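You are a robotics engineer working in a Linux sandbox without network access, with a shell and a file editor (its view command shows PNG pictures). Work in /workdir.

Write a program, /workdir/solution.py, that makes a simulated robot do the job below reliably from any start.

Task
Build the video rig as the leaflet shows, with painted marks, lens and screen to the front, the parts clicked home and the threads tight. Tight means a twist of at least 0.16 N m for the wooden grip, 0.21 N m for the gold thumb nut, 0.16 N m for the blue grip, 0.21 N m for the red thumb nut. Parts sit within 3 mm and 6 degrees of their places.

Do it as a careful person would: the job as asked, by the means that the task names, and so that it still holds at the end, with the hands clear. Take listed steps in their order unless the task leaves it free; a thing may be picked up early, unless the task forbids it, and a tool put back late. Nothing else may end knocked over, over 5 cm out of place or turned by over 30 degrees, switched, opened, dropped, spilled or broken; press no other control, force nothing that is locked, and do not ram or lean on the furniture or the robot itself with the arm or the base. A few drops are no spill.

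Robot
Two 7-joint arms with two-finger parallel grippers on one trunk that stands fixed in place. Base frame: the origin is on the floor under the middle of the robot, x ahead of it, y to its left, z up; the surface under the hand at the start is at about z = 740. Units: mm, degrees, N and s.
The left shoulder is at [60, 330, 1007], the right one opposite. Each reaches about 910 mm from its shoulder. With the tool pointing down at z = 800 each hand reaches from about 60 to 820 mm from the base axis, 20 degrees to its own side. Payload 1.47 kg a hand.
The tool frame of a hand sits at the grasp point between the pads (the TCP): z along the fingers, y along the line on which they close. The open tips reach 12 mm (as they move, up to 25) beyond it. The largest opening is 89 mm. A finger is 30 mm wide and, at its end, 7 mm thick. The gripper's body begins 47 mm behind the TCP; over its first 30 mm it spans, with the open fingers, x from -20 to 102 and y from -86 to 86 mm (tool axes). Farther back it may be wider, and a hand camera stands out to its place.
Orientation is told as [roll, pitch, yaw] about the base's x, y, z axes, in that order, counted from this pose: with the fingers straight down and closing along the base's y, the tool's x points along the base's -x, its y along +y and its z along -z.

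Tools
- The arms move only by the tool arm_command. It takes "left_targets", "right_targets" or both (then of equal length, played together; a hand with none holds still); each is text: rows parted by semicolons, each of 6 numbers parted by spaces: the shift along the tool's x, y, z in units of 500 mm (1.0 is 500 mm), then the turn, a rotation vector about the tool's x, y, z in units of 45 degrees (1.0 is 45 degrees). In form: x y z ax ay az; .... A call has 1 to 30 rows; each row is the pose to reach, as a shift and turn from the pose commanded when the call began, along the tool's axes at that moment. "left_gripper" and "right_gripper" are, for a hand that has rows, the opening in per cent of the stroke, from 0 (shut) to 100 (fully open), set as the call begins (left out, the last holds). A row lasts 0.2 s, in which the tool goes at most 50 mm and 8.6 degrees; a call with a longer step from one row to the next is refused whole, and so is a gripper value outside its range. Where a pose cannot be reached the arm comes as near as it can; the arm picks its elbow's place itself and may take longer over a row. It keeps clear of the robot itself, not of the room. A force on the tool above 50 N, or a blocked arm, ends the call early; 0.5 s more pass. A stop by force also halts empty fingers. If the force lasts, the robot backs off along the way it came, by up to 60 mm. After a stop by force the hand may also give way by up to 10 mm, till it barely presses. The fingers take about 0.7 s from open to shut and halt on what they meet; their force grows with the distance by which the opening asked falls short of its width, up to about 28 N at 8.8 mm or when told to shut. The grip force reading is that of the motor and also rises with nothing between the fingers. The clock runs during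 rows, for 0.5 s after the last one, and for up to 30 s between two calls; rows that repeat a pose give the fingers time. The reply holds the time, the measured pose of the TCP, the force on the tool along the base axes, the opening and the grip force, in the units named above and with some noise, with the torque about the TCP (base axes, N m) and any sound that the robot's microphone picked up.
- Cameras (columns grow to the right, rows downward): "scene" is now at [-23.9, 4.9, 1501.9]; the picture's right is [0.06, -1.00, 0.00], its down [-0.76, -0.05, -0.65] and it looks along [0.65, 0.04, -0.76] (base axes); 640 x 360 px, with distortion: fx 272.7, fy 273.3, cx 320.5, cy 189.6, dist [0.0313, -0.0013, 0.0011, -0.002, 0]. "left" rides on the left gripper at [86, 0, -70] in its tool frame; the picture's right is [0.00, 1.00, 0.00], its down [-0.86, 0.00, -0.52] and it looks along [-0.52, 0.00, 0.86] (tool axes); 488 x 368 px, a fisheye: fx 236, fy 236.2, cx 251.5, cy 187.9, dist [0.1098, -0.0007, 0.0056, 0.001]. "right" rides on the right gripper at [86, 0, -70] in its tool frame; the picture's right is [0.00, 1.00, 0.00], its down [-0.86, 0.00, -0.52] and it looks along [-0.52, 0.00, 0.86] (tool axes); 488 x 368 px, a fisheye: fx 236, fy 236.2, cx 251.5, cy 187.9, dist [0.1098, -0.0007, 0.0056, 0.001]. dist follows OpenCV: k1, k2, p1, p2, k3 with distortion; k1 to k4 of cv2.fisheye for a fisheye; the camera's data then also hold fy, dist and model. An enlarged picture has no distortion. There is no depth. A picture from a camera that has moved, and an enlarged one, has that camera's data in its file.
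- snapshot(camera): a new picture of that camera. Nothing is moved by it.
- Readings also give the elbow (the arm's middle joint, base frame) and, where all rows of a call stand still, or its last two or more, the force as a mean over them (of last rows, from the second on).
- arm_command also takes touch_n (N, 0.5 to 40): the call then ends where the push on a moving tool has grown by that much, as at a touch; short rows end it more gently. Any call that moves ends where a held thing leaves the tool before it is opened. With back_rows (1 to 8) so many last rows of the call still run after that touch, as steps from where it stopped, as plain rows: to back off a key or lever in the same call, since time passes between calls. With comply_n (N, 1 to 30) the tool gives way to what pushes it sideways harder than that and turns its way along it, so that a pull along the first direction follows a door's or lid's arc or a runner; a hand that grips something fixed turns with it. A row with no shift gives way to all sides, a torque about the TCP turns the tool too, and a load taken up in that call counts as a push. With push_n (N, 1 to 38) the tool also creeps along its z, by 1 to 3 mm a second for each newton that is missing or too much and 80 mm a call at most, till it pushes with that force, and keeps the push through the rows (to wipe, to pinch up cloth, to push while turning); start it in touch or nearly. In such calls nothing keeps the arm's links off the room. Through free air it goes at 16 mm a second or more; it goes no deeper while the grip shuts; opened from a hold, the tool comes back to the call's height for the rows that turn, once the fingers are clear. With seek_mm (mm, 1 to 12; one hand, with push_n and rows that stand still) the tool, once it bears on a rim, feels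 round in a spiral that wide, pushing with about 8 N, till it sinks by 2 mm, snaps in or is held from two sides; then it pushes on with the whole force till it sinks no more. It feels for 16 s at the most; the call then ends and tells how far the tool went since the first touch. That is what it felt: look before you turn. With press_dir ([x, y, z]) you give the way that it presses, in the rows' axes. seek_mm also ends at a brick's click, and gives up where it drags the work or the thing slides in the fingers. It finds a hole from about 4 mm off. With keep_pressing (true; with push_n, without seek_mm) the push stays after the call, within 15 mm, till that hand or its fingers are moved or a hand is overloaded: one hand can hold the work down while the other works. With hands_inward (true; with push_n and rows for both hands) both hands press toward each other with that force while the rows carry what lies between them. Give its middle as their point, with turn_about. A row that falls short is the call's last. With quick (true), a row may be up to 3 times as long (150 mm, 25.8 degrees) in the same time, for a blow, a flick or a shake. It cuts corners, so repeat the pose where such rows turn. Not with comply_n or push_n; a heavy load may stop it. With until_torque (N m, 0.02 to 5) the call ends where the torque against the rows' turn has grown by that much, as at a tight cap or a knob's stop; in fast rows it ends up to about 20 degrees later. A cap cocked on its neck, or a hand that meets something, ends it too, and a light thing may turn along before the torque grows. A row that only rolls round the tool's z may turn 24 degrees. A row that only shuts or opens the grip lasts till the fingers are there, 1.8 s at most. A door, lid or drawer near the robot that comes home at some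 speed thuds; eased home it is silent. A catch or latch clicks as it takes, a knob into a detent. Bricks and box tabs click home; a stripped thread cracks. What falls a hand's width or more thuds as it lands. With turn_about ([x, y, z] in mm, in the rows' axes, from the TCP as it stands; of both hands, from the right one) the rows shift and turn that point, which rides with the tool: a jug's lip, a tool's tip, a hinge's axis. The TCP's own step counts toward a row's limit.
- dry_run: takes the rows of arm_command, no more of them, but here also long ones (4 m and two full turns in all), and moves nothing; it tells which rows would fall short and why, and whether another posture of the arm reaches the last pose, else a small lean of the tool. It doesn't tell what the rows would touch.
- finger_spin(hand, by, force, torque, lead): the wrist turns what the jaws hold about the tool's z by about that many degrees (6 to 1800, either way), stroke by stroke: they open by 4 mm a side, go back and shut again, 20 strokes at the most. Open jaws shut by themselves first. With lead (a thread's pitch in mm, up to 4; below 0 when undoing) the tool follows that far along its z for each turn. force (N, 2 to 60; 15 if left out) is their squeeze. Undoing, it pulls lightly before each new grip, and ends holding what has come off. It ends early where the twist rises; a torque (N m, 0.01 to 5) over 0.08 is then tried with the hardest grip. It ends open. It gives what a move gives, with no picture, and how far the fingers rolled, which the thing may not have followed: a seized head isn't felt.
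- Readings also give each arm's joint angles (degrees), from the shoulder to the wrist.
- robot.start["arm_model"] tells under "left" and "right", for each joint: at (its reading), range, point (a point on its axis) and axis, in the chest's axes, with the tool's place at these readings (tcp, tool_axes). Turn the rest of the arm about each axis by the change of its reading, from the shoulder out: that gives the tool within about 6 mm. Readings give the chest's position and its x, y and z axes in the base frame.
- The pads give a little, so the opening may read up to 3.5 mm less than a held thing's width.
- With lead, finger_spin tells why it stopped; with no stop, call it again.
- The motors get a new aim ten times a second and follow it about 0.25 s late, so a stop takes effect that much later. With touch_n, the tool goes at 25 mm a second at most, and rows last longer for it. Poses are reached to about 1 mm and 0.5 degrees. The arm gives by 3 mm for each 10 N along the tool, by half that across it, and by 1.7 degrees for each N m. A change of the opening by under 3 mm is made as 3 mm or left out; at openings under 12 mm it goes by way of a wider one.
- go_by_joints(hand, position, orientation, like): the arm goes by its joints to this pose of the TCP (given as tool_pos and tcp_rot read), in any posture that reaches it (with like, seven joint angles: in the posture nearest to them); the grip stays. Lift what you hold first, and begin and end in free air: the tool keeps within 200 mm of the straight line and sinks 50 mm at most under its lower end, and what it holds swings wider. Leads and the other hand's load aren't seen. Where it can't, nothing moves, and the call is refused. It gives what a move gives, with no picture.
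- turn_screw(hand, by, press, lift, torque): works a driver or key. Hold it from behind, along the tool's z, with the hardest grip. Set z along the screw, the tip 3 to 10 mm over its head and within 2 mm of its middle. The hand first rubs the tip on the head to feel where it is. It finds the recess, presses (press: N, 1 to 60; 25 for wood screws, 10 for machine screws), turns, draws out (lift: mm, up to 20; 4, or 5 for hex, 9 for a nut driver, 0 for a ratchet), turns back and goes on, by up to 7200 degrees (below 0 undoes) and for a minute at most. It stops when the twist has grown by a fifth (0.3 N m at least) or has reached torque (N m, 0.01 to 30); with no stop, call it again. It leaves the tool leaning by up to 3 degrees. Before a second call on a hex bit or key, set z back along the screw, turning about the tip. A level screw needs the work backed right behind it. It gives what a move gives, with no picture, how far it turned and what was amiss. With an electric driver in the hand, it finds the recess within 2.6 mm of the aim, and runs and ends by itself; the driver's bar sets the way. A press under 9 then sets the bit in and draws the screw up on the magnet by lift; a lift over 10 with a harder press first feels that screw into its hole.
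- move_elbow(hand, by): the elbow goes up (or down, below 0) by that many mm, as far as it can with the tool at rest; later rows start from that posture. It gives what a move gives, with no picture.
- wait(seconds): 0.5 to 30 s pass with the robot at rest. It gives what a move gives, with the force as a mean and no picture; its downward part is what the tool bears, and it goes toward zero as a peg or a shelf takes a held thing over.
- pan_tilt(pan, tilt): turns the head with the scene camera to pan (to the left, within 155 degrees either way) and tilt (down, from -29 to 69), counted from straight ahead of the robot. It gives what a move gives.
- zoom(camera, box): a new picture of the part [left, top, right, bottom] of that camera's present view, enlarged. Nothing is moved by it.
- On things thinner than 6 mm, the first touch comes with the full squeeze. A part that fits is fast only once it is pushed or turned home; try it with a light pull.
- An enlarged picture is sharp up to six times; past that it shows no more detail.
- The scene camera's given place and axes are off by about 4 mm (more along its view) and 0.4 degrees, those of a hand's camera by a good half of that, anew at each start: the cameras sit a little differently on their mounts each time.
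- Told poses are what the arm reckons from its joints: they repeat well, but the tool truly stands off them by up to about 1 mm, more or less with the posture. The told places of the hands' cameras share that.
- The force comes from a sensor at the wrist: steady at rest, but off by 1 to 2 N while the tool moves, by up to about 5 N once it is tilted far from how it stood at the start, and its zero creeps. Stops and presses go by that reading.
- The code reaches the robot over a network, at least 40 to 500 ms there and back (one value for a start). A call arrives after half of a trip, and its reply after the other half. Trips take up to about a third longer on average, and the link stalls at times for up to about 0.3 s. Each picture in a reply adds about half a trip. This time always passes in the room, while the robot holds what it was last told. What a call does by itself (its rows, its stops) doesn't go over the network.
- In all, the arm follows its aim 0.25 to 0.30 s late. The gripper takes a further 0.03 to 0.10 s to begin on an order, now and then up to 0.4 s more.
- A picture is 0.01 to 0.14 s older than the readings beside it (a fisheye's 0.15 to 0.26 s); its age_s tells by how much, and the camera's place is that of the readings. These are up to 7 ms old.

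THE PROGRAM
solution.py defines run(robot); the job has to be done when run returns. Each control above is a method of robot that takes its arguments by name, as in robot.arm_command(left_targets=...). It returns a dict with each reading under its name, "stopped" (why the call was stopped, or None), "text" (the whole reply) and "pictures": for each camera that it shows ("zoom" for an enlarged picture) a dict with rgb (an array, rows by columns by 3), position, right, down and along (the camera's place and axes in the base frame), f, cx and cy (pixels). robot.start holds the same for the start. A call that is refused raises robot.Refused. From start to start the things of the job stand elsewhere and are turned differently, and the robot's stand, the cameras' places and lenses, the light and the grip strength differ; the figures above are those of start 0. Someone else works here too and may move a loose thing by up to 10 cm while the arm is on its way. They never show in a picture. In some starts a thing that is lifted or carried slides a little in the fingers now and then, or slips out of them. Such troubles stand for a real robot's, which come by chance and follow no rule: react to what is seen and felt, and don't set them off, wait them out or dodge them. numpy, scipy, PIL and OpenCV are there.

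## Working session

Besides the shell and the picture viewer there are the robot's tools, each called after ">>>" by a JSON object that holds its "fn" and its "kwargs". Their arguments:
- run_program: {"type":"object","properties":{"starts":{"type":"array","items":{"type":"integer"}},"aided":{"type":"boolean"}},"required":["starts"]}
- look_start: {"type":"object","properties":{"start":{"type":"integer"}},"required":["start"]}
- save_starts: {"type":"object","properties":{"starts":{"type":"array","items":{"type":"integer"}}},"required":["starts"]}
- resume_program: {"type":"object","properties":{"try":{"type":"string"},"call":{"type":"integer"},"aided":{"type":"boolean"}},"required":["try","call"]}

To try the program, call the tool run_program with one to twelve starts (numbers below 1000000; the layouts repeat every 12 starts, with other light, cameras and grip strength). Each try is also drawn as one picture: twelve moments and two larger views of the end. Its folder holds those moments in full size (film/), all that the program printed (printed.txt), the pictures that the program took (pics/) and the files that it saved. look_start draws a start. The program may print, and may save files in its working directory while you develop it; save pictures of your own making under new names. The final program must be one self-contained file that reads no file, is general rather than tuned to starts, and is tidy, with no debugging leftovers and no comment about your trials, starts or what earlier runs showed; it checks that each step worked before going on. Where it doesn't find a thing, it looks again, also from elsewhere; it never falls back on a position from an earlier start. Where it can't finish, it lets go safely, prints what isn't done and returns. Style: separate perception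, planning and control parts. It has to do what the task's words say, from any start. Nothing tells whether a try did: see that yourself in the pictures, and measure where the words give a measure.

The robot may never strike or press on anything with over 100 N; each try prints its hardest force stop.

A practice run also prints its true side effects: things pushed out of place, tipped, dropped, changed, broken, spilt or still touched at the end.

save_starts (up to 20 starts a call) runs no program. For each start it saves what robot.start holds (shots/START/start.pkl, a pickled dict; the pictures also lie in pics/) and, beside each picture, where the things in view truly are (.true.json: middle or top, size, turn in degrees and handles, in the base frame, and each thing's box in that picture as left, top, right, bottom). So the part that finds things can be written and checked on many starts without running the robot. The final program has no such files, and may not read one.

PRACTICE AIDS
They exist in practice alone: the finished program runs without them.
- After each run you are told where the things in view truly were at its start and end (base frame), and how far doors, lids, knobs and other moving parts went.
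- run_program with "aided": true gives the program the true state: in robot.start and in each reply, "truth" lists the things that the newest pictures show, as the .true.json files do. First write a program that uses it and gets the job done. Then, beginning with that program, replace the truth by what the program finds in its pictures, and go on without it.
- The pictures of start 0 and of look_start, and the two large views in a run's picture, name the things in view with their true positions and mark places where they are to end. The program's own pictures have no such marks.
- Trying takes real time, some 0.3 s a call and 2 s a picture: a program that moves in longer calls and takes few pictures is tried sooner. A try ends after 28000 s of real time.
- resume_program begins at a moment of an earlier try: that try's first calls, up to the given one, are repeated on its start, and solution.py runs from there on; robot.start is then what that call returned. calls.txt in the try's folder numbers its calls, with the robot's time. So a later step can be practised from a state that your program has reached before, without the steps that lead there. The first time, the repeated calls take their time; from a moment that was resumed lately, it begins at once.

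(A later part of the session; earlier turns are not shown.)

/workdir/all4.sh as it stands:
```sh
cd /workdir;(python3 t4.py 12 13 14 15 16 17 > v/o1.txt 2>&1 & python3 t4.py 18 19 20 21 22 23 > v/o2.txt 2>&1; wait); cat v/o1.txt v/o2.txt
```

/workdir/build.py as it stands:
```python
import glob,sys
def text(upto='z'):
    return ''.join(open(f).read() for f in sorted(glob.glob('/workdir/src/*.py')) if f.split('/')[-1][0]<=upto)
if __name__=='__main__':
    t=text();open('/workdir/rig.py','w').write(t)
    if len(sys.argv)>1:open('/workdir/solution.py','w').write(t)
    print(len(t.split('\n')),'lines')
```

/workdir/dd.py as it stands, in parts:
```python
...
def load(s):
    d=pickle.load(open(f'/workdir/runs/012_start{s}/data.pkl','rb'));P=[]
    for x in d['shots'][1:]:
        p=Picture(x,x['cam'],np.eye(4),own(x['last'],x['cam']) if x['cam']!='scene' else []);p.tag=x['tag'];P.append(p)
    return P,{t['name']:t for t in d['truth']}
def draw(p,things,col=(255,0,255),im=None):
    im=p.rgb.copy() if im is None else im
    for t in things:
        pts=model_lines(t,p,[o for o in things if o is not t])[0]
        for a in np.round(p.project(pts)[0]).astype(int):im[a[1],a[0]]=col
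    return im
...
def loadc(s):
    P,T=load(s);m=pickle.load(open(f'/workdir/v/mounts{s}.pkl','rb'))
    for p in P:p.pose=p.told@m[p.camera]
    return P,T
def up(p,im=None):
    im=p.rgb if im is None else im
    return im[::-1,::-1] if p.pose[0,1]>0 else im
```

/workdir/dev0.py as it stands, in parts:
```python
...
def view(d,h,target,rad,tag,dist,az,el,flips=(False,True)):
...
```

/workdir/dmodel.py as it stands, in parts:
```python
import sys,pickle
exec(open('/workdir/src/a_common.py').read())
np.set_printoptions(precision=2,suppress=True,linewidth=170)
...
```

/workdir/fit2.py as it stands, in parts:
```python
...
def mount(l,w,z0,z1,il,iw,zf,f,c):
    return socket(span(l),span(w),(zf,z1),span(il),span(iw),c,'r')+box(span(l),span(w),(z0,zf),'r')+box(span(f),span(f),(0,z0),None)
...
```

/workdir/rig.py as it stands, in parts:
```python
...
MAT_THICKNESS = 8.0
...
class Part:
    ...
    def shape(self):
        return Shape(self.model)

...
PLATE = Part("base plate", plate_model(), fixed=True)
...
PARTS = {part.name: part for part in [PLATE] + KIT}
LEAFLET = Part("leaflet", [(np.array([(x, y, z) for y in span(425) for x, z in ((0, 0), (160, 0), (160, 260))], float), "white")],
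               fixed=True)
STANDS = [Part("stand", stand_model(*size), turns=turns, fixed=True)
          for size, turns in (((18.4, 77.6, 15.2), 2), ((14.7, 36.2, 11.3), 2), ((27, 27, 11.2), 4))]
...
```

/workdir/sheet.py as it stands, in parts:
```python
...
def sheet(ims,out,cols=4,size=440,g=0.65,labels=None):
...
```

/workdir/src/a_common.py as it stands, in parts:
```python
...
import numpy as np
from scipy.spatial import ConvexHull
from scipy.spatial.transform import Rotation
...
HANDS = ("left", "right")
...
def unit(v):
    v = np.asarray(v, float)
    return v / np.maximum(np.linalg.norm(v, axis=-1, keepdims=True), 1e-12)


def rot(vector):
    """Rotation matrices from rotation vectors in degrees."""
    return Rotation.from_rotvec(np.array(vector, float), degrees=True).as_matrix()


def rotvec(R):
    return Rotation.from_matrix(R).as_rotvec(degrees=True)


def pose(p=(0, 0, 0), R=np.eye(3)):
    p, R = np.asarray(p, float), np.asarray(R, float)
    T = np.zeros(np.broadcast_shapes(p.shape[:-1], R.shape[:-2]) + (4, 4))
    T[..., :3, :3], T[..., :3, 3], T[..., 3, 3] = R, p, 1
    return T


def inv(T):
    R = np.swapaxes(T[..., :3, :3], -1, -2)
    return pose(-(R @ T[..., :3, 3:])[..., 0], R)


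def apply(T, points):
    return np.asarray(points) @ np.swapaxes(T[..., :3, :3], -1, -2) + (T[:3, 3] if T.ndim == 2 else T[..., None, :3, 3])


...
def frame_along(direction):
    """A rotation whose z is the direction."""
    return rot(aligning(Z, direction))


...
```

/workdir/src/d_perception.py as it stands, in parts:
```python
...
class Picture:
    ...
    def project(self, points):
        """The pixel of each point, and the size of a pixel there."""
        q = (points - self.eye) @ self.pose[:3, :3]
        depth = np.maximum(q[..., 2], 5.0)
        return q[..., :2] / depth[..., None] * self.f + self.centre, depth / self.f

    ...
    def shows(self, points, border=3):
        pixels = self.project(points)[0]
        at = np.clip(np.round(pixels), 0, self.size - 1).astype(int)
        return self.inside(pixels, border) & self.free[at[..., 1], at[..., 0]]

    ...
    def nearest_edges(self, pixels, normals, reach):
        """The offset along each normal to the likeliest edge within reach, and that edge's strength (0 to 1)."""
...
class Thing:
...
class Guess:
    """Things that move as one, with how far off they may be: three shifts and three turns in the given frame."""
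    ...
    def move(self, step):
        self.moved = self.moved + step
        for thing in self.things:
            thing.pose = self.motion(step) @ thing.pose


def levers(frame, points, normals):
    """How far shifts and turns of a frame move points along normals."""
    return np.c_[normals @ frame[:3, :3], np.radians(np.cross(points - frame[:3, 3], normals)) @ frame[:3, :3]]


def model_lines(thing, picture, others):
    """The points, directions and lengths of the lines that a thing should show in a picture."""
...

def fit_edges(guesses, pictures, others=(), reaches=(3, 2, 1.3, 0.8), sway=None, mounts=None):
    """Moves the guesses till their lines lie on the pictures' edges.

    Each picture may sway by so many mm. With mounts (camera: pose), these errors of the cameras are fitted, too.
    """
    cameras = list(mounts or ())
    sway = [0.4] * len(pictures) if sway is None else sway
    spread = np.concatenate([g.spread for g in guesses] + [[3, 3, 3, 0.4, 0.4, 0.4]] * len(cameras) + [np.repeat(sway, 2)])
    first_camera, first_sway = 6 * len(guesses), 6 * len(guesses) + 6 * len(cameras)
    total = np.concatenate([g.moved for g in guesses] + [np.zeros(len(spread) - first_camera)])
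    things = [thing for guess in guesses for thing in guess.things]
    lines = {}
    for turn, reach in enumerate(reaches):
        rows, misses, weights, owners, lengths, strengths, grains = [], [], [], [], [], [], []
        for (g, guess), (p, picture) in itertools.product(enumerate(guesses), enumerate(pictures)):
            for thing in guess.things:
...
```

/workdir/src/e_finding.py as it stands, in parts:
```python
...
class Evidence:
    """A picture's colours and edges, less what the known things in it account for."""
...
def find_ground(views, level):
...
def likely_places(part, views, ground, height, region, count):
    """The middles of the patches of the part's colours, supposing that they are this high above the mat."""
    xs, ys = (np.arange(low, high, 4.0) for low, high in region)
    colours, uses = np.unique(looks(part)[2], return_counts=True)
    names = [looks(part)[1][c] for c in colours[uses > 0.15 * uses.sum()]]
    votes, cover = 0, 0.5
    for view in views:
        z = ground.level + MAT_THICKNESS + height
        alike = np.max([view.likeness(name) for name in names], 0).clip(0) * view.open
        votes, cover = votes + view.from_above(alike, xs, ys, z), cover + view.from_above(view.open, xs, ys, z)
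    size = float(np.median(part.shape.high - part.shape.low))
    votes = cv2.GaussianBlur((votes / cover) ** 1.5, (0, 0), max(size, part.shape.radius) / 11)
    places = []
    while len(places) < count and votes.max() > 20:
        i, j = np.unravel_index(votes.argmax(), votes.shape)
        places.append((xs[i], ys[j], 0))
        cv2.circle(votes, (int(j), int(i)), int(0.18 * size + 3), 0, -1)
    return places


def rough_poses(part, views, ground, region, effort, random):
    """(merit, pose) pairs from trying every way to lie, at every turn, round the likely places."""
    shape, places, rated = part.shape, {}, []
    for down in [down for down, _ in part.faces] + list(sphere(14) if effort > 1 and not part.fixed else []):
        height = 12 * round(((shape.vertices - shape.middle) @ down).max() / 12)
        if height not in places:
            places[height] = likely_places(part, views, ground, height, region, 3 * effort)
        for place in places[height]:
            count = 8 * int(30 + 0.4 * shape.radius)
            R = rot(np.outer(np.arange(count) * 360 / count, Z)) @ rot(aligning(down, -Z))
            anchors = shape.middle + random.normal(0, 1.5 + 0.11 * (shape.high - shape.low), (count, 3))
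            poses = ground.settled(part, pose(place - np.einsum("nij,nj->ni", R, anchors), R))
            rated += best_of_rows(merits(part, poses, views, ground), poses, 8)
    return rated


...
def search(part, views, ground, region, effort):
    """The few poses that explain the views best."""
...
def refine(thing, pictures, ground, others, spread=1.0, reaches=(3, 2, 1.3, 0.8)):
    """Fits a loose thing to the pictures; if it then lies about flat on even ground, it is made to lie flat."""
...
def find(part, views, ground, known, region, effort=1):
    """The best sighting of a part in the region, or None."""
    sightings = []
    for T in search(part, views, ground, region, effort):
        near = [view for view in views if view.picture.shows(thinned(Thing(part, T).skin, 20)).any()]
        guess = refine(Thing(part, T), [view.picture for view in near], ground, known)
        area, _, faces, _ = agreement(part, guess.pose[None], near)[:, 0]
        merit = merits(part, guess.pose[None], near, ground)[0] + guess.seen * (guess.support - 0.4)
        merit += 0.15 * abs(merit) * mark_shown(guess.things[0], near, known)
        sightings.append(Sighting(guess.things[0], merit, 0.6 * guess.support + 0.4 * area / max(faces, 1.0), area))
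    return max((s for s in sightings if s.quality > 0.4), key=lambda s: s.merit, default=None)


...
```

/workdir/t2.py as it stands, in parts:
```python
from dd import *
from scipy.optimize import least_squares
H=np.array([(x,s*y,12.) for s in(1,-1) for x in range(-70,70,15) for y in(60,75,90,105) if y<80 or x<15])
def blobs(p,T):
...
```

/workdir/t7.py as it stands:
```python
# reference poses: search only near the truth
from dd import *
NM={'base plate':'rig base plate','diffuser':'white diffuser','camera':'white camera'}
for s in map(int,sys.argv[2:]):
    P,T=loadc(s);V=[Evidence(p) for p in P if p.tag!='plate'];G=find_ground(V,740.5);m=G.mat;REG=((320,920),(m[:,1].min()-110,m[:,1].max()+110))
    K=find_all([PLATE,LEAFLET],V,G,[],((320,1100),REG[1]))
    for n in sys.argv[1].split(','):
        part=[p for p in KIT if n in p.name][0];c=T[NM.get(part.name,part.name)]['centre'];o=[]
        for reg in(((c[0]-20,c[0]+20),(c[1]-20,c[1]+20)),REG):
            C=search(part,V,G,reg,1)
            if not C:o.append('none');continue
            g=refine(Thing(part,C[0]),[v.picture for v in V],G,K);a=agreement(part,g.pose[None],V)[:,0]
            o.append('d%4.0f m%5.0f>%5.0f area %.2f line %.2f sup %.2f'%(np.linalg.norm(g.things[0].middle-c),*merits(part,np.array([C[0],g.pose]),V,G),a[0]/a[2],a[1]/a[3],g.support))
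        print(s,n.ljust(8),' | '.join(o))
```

```bash
cd /workdir; python3 - <<'E'
s=open('src/e_finding.py').read()
a=s.index('    size = float(np.median(part.shape.high');b=s.index('def rough_poses')
s=s[:a]+'''    blur = max(np.median(part.shape.high - part.shape.low), min(part.shape.radius, 60)) / 12
    votes = (votes / cover) ** 1.5
    votes = cv2.GaussianBlur(votes, (0, 0), blur) - 0.8 * cv2.GaussianBlur(votes, (0, 0), 2.5 * blur)
    i, j = np.nonzero((votes == cv2.dilate(votes, np.ones((7, 7)))) & (votes > max(8, 0.12 * votes.max())))
    return [(xs[i[k]], ys[j[k]], 0) for k in np.argsort(-votes[i, j])[:count]]


'''+s[b:]
s=s.replace('region, 3 * effort)','region, 5 + 2 * effort)')
s=s.replace('refine(Thing(part, T), [view.picture for view in near], ground, known)','refine(Thing(part, T), [view.picture for view in near], ground, known, 1.5, (5, 4, 3, 2, 1.3, 0.8))')
open('src/e_finding.py','w').write(s)
s=open('src/d_perception.py').read()
s=s.replace('''    sway = [0.4] * len(pictures) if sway is None else sway
''','''    if sway is None:
        sway = [0.6 if p.camera == "scene" else 0.15 + np.linalg.norm(p.eye - guesses[0].frame[:3, 3]) / 600 for p in pictures]
''')
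open('src/d_perception.py','w').write(s)
E
python3 build.py; python3 t7.py camera,holder,bar,hood,purple,yellow,card,wooden,diff 15; python3 -c "
from dd import *
P,T=loadc(15);K=[Thing(PARTS.get(n,LEAFLET),p) for n,p in pickle.load(open(f'v/found15.pkl','rb')) if isinstance(n,str)]
sheet.sheet([up(P[i],draw(P[i],K)) for i in (0,2,4,9,8,17)],'v/a.png',cols=3,size=640,g=.8)"
```

```text
1150 lines
15 camera   d   1 m 1276> 1255 area 0.71 line 0.29 sup 0.53 | d   1 m 1193> 1267 area 0.71 line 0.30 sup 0.53
15 holder   d   2 m 1004>  997 area 0.62 line 0.31 sup 0.60 | d   1 m 1088> 1052 area 0.69 line 0.31 sup 0.57
15 bar      d   2 m 1491> 1179 area 0.27 line 0.37 sup 0.56 | d 390 m 1133>  822 area 0.54 line 0.28 sup 0.49
15 hood     d  16 m  778>  781 area 0.68 line 0.23 sup 0.28 | d  16 m  749>  778 area 0.69 line 0.23 sup 0.29
15 purple   d  21 m  184>    5 area 0.04 line 0.10 sup 0.47 | d   5 m  290>  275 area 0.25 line 0.28 sup 0.34
15 yellow   d   7 m  331>  325 area 0.22 line 0.44 sup 0.36 | d  25 m  435>  422 area 0.43 line 0.52 sup 0.72
15 card     d   9 m   78>   81 area -0.02 line 0.53 sup 0.62 | d 642 m  154>  122 area 0.21 line 0.50 sup 0.59
15 wooden   d   4 m  271>  185 area 0.25 line 0.25 sup 0.42 | d   3 m  365>  343 area 0.31 line 0.38 sup 0.62
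15 diff     d  34 m  256>  272 area 0.12 line 0.42 sup 0.47 | d 396 m  541>  494 area 0.92 line 0.28 sup 0.43
```

View /workdir/v/a.png

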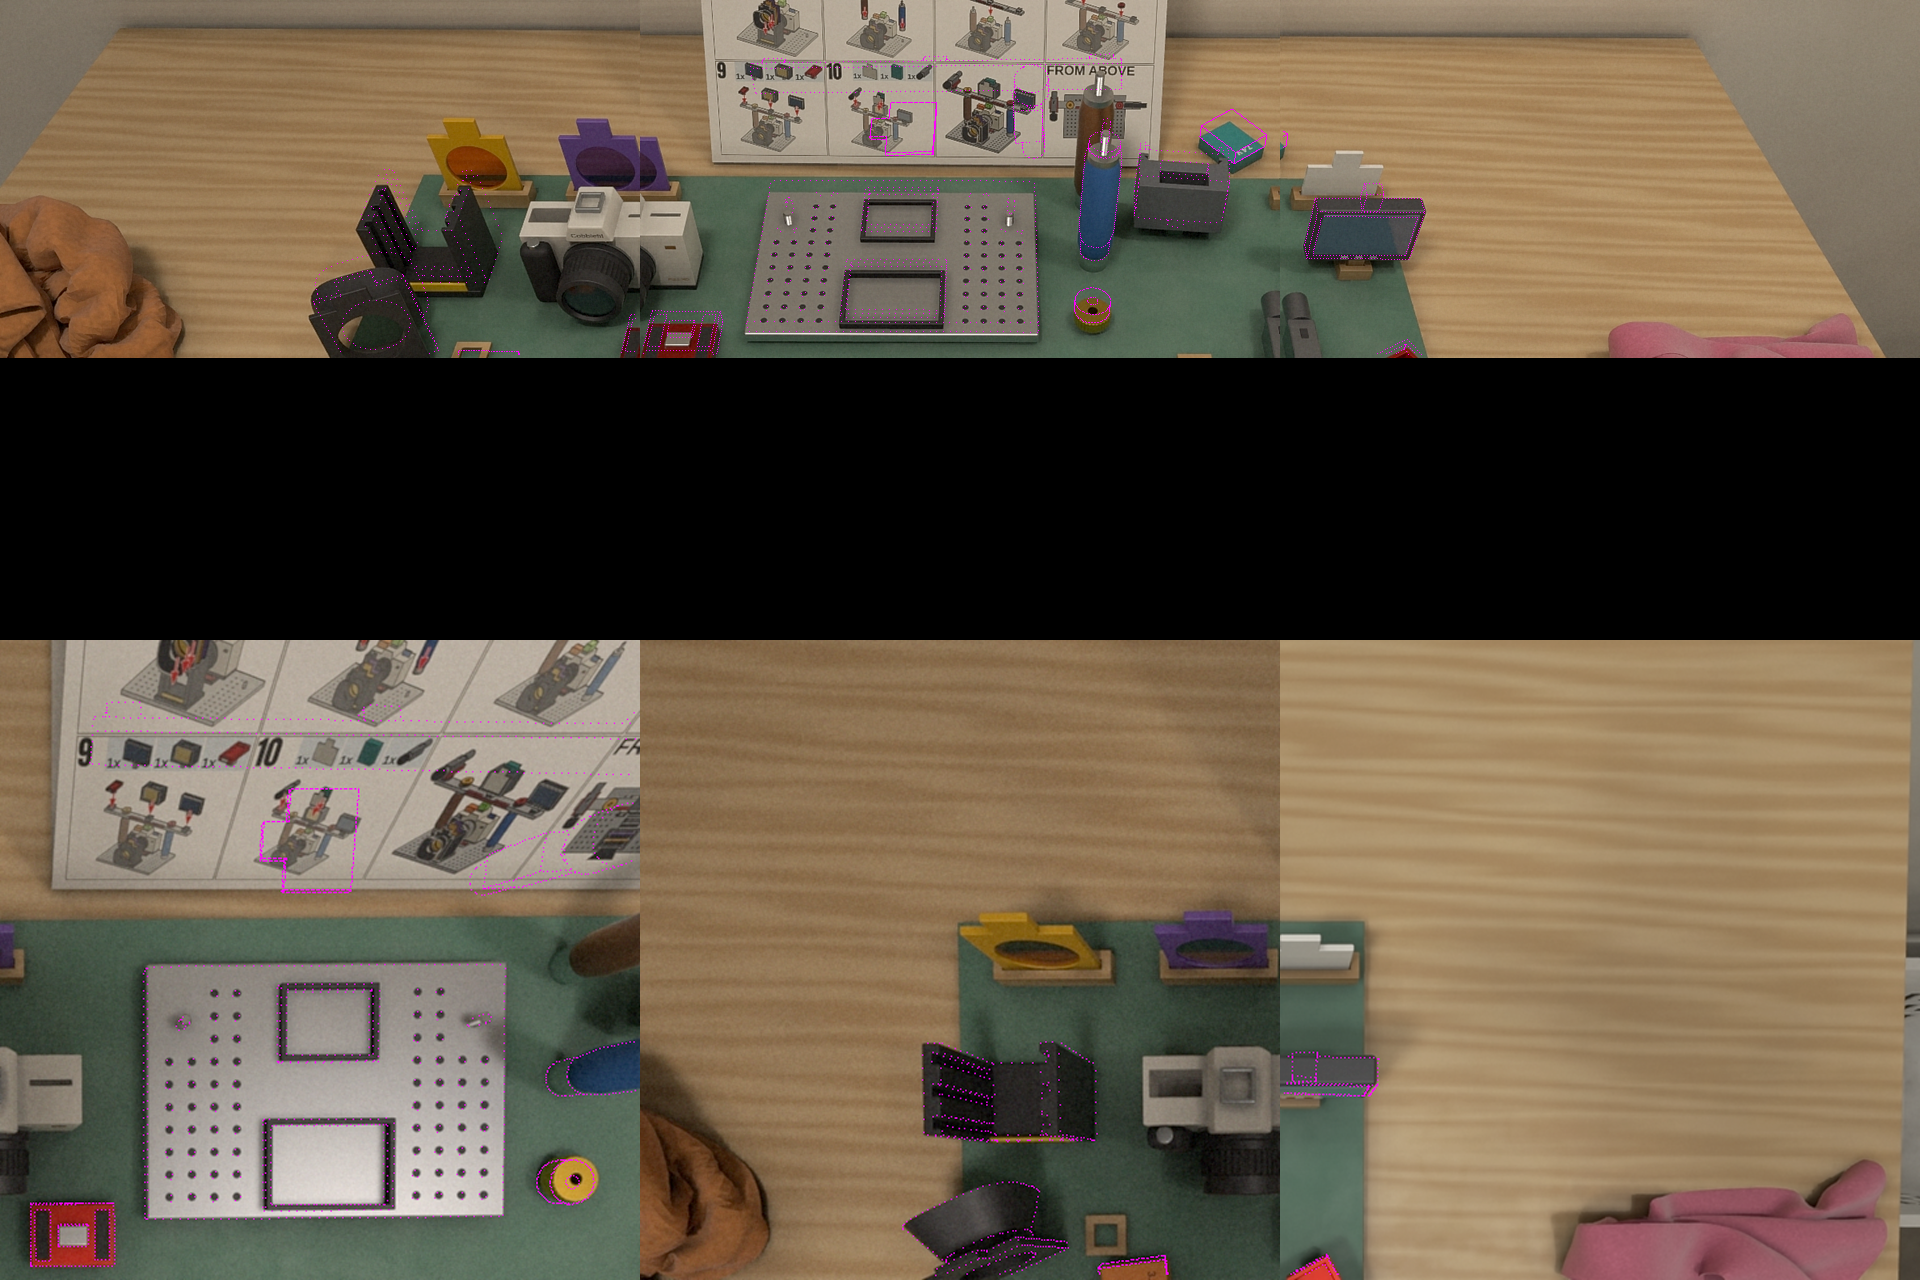

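```bash
cd /workdir; python3 - <<'E'
s=open('src/d_perception.py').read()
a=s.index('def fit_edges(')
s=s[:a]+'''def fit_edges(guesses, pictures, others=(), reaches=(3, 2, 1.3, 0.8), sway=1.0):
    """Moves the guesses till their lines lie on the pictures' edges; each picture may be a little off, too."""
    sways = [0.6 if p.camera == "scene" else 0.15 + np.linalg.norm(p.eye - guesses[0].frame[:3, 3]) / 600 for p in pictures]
    spread = np.concatenate([g.spread for g in guesses] + [sway * np.repeat(sways, 2)])
    total = np.concatenate([g.moved for g in guesses] + [np.zeros(2 * len(pictures))])
    things = [thing for guess in guesses for thing in guess.things]
    lines = {}
    for turn, reach in enumerate(reaches):
        found = []
        for (g, guess), (p, picture) in itertools.product(enumerate(guesses), enumerate(pictures)):
            for thing in guess.things:
                if turn % 2 == 0:
                    points, along, length = model_lines(thing, picture, [t for t in things if t is not thing] + list(others))
                    lines[thing, p] = apply(inv(thing.pose), points), along @ thing.pose[:3, :3], length
                points, along, length = lines[thing, p]
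                if not len(points):
                    continue
                points, along = apply(thing.pose, points), along @ thing.pose[:3, :3].T
                normals = unit(np.cross(points - picture.eye, along))
                flat = normals @ picture.pose[:3, :2]
                pixels, grain = picture.project(points)
                own_sway = 6 * len(guesses) + 2 * p + np.arange(2)
                offsets, strength = picture.nearest_edges(pixels + total[own_sway] / grain[:, None], unit(flat),
                                                          max(2, int(np.ceil(reach / grain.mean()))))
                row = np.zeros((len(points), len(spread)))
                row[:, 6 * g:6 * g + 6], row[:, own_sway] = levers(guess.frame, points, normals), flat
                found.append((row, offsets * grain * np.linalg.norm(flat, axis=1), grain, length, strength, np.full(len(row), g)))
        if not found:
            return
        rows, misses, grains, lengths, strengths, owners = map(np.concatenate, zip(*found))
        weights, step = strengths * lengths / 10 / (0.22 + 0.25 * grains) ** 2, np.zeros(len(spread))
        for _ in range(6):
            robust = weights / (1 + ((misses - rows @ step) / np.maximum(0.35 * reach, 0.4 * grains)) ** 2)
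            normal = (rows.T * robust) @ rows + np.diag(spread ** -2.0)
            step = np.linalg.solve(normal, rows.T @ (robust * misses) - total / spread ** 2)
        total += step
        doubt = np.sqrt(np.diag(np.linalg.inv(normal)))
        close = np.abs(misses - rows @ step) < 0.4 + 0.5 * grains
        for g, guess in enumerate(guesses):
            guess.move(step[6 * g:6 * g + 6])
            guess.doubt, guess.seen = doubt[6 * g:6 * g + 6], lengths[owners == g].sum()
            guess.support = (lengths * strengths * close)[owners == g].sum() / max(guess.seen, 1e-6)
'''
open('src/d_perception.py','w').write(s)
s=open('src/e_finding.py').read()
s+='''

def around(point, radius):
    return (point[0] - radius, point[0] + radius), (point[1] - radius, point[1] + radius)


def plate_in(picture, ground, rough):
    """The base plate's pose as this one picture has it, or None."""
    guesses = []
    for T in search(PLATE, [Evidence(picture)], ground, around(rough.middle, 60), 1) + [rough.pose]:
        guesses.append(Guess([Thing(PLATE, T)], [8, 8, 8, 0.7, 0.7, 2]))
        fit_edges(guesses[-1:], [picture], reaches=(6, 5, 4, 3, 2, 1.3, 1, 0.8), sway=0.01)
    best = max(guesses, key=lambda guess: guess.support * guess.seen)
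    return best.pose if best.support > 0.6 and best.seen > 900 else None


def calibrate(sightings, level):
    """From (picture, plate pose in it) pairs: the plate's pose, and how each camera really sits on its mount."""
    cameras = ("scene",) + HANDS
    first = sightings[-1][1]

    def unpack(x):
        plate = pose((*(first[:2, 3] + x[:2]), level + MAT_THICKNESS + x[2]), rot(x[3] * Z))
        return plate, {c: pose(m[:3], rot(m[3:])) for c, m in zip(cameras, x[4:].reshape(3, 6))}

    def misses(x):
        plate, mounts = unpack(x)
        result = [x / [50, 50, 2, 200, 4, 4, 8, 0.4, 0.4, 0.4, *[2.5, 2.5, 5, 0.25, 0.25, 0.25] * 2]]
        for picture, seen in sightings:
            a, b = inv(picture.pose) @ seen, inv(picture.told @ mounts[picture.camera]) @ plate
            ray = unit(a[:3, 3])
            miss = np.r_[(a - b)[:3, 3] @ frame_along(ray), rotvec(a[:3, :3] @ b[:3, :3].T) @ frame_along(ray)]
            result.append(miss / ([0.2, 0.2, 2, 0.25, 0.25, 0.05] if picture.camera == "scene" else [0.4, 0.4, 0.6, 0.15, 0.15, 0.12]))
        return np.concatenate(result)

    start = np.r_[0, 0, 0, rotvec(first[:3, :3])[2], np.zeros(18)]
    return unpack(least_squares(misses, start, loss="soft_l1", f_scale=2).x)
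'''
open('src/e_finding.py','w').write(s)
s=open('src/a_common.py').read().replace('from scipy.spatial import ConvexHull','from scipy.optimize import least_squares\nfrom scipy.spatial import ConvexHull');open('src/a_common.py','w').write(s)
E
python3 build.py; cat > t1.py <<'E'
from dd import *
for s in range(12,24):
    P,T=load(s);c=T['rig base plate']['centre'];t=time.time()
    V=[Evidence(p) for p in P if p.tag=='head'];G=find_ground(V,740);r=find(PLATE,V,G,[],((400,900),(-400,400)))
    Q=[p for p in P if p.tag=='plate' or p.camera=='scene' and p.shows(r.thing.middle)];S=[(p,plate_in(p,G,r.thing)) for p in Q];n=len(S);S=[x for x in S if x[1] is not None]
    B,m=calibrate(S,740)
    print(s,'%.2f'%r.quality,len(S),n,B[:3,3]-[c[0],c[1],748],rotvec(B[:3,:3])[2].round(2),*[v[:3,3].round(1) for v in m.values()],'%.1f'%(time.time()-t))
    pickle.dump(m,open(f'v/mounts{s}.pkl','wb'))
E
python3 t1.py; sh all4.sh
```

```text
1170 lines
12 0.74 8 9 [-0.26  0.02  0.51] -0.2 [-1.8 -0.2 -2.2] [ 1.9 -2.3  3. ] [-0.1 -1.  -4.9] 4.3
13 0.72 9 9 [ 0.29  0.58 -0.58] -0.24 [-0.5  4.4  3.9] [ 0.7 -0.4  0.4] [ 1.3 -4.7 -0.9] 3.9
14 0.72 5 9 [-1.2   0.15  1.16] -0.1 [-0.4  3.   1.1] [-1.1 -0.6  7.4] [-0.7  0.2 -4.8] 3.3
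15 0.73 6 9 [ 0.07 -0.25  2.01] 0.14 [ 0.4 -0.4 -4. ] [ 0.4 -1.8  2. ] [ 1.5  0.4 -0.6] 3.4
16 0.73 9 9 [ 0.46 -1.33 -0.42] -0.0 [-0.8  2.9 -1.3] [ 1.9 -2.3  1.7] [-1.2 -2.7  0.8] 3.5
17 0.77 9 9 [-0.59  0.14  1.32] -0.12 [-0.8  2.  -0.2] [ 0.9 -2.1 -1.6] [ 1.9 -1.5 -5.6] 3.8
18 0.72 8 9 [0.39 0.16 0.17] 0.01 [-2.8  2.1 11.2] [-0.9 -2.5 -6.3] [-1.6  0.6  0.9] 3.8
19 0.70 9 9 [-0.12  0.21  0.55] -0.03 [-0.4  1.1  8. ] [-0.5 -2.2 -0.2] [ 2.  -0.1 -5.1] 3.6
20 0.79 6 9 [ 0.97 -0.37 -0.45] -0.25 [-0.9  3.   0.9] [ 0.1 -1.1  2.9] [ 1.  -1.2 -0.1] 3.2
21 0.69 3 9 [-0.28  1.56  0.94] 0.1 [1.9 4.  3.3] [-0.1 -1.8  6. ] [-0.4  0.7 -5.1] 3.1
22 0.73 8 9 [0.29 0.69 1.62] -0.02 [-0.2  4.5  3.2] [-1.5 -0.7  1. ] [-0.2  0.9  0.6] 3.4
23 0.75 9 9 [0.1  0.85 0.83] 0.0 [1.1 0.3 1.1] [ 1.6 -1.2  2.4] [ 2.2 -0.1  2.1] 3.6
12 4 29 4s MISSING ['yellow filter'] leaflet 0.44, topbar 0.51, diffuser 0.66 E559, woodengr 0.56, purplefi 0.49, micropho 0.50, memoryca 0.42 | stands 0:0.70 1:0.60 1:0.50 2:0.59 2:0.58
13 3 25 5s MISSING ['purple filter'] topbar 0.47 E343, memoryca 0.42 | stands 0:0.66 0:0.53 1:0.62 1:0.58 1:0.58 2:0.64
14 3 23 3s MISSING [] topbar 0.55 E437, diffuser 0.64 E240, yellowfi 0.51, purplefi 0.44, micropho 0.46, memoryca 0.41 | stands 0:0.67 1:0.58 2:0.52 2:0.64
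15 3 29 3s MISSING ['top bar'] leaflet 0.47, purplefi 0.49, woodengr 0.54, yellowfi 0.45, micropho 0.49, memoryca 0.60 | stands 0:0.71 0:0.80 1:0.65 2:0.55
16 3 36 7s MISSING ['top bar'] leaflet 0.41, diffuser 0.71 E231, monitor 0.59, yellowfi 0.53, goldthum 0.54, micropho 0.50, memoryca 0.56, lenshood 0.49 | stands 0:0.65 1:0.67 2:0.67 2:0.57 2:0.65 2:0.59 2:0.51
17 4 41 4s MISSING ['memory card'] leaflet 0.40, yellowfi 0.55, diffuser 0.64 E560, purplefi 0.50, woodengr 0.54, micropho 0.58 | stands 0:0.63 1:0.52 2:0.58
18 4 31 2s MISSING [] diffuser 0.61 E256, topbar 0.42 E418, woodengr 0.54, purplefi 0.42, lenshood 0.55, micropho 0.44, memoryca 0.42 | stands 1:0.71 2:0.56
19 3 26 4s MISSING ['purple filter'] leaflet 0.46, topbar 0.45 E31, yellowfi 0.45, memoryca 0.42 | stands 1:0.68 1:0.61 1:0.50 1:0.65 2:0.53 2:0.62
20 3 26 2s MISSING ['memory card', 'purple filter'] topbar 0.55 E380, diffuser 0.60 E296, micropho 0.48 | stands 0:0.61 2:0.60
21 3 26 3s MISSING ['purple filter'] topbar 0.53 E14, woodengr 0.59, diffuser 0.65 E396, yellowfi 0.47, micropho 0.48, memoryca 0.41 E11 | stands 0:0.69 0:0.55 2:0.57
22 4 39 7s MISSING ['memory card'] topbar 0.60 E418, woodengr 0.58, purplefi 0.53, micropho 0.52 | stands 0:0.66 0:0.55 1:0.56 2:0.68
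23 4 40 8s MISSING ['memory card'] topbar 0.64 E325, yellowfi 0.51, purplefi 0.48, micropho 0.45 | stands 0:0.67 0:0.67 1:0.51 2:0.63 2:0.50 2:0.50 2:0.56 2:0.63
```

```bash
cd /workdir; cat >> dd.py <<'E'
def found(s):return [Thing(STANDS[n] if isinstance(n,int) else PARTS.get(n,LEAFLET),p) for n,p in pickle.load(open(f'/workdir/v/found{s}.pkl','rb'))]
E
python3 - <<'E'
from dd import *
ims=[]
for s in (12,16,22):
    P,T=loadc(s);K=found(s);print([t.pose[:3,3] for t in K if t.part is LEAFLET],T['rig base plate']['centre']);K=[t for t in K if t.part is LEAFLET or t.part.name in('top bar','diffuser')]
    ims+=[up(P[i],cv2.addWeighted(P[i].rgb,1,cv2.dilate(draw(P[i],K,im=P[i].rgb*0),np.ones((2,2))),1,0)) for i in (2,9,16)]
sheet.sheet(ims,'v/a.png',cols=3,size=480,g=.8)
P,T=load(21);V=[Evidence(p) for p in P if p.tag=='head'];G=find_ground(V,740);r=find(PLATE,V,G,[],((400,900),(-400,400))).thing
for p in P:
    if p.tag!='plate':continue
    o=[]
    for T_ in search(PLATE, [Evidence(p)], G, around(r.middle, 60), 1) + [r.pose]:
        g=Guess([Thing(PLATE, T_)], [8, 8, 8, 0.7, 0.7, 2]);fit_edges([g],[p], reaches=(6, 5, 4, 3, 2, 1.3, 1, 0.8), sway=0.01);o.append('%s %.0f>%s %.2f %.0f'%(T_[:2,3].round(),rotvec(T_[:3,:3])[2],g.pose[:3,3].round(),g.support,g.seen))
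    print(*o,sep=' | ')
E
```

```text
[array([977.8 ,  39.37, 747.93])] [695.0, 30.0, 760.0]
[array([968.43, -17.33, 747.66])] [695.0, -20.0, 760.0]
[] [695.0, 30.0, 760.0]
[748. 169.] 94>[751. 171. 746.] 0.15 3595 | [764. 120.] -174>[757. 118. 753.] 0.19 3306 | [725. 153.] -90>[726. 152. 753.] 0.29 3451 | [707. 203.] 3>[709. 205. 745.] 0.15 3316 | [700. 124.] 0>[697. 123. 742.] 0.36 3318
[689. 117.] -0>[690. 117. 755.] 0.89 3414 | [700. 124.] 0>[694. 123. 745.] 0.28 3481
[687. 123.] -176>[689. 120. 744.] 0.22 3211 | [700. 124.] 0>[701. 124. 754.] 0.35 3147
[738. 114.] 175>[739. 115. 748.] 0.23 3523 | [726.  88.] 92>[722.  85. 757.] 0.23 3384 | [710.  68.] -94>[712.  68. 747.] 0.18 3425 | [732. 122.] 4>[732. 115. 751.] 0.46 3471 | [784.  67.] 79>[785.  67. 746.] 0.19 3194 | [700. 124.] 0>[699. 120. 740.] 0.24 3552
[738. 170.] 91>[738. 170. 746.] 0.21 3610 | [739. 120.] -171>[737. 119. 750.] 0.21 3484 | [747. 202.] 178>[750. 206. 743.] 0.27 3326 | [775. 165.] -66>[774. 164. 749.] 0.16 3274 | [700. 124.] 0>[694. 121. 748.] 0.34 3571
[689. 119.] 1>[689. 119. 744.] 0.88 3406 | [700. 124.] 0>[700. 120. 758.] 0.24 3407
[736.  82.] 89>[737.  81. 746.] 0.25 3445 | [744. 119.] -180>[746. 120. 746.] 0.34 3498 | [700. 124.] 0>[696. 120. 746.] 0.43 3566
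[731. 155.] -89>[733. 157. 745.] 0.28 3171 | [700. 124.] 0>[700. 119. 749.] 0.39 3440
```

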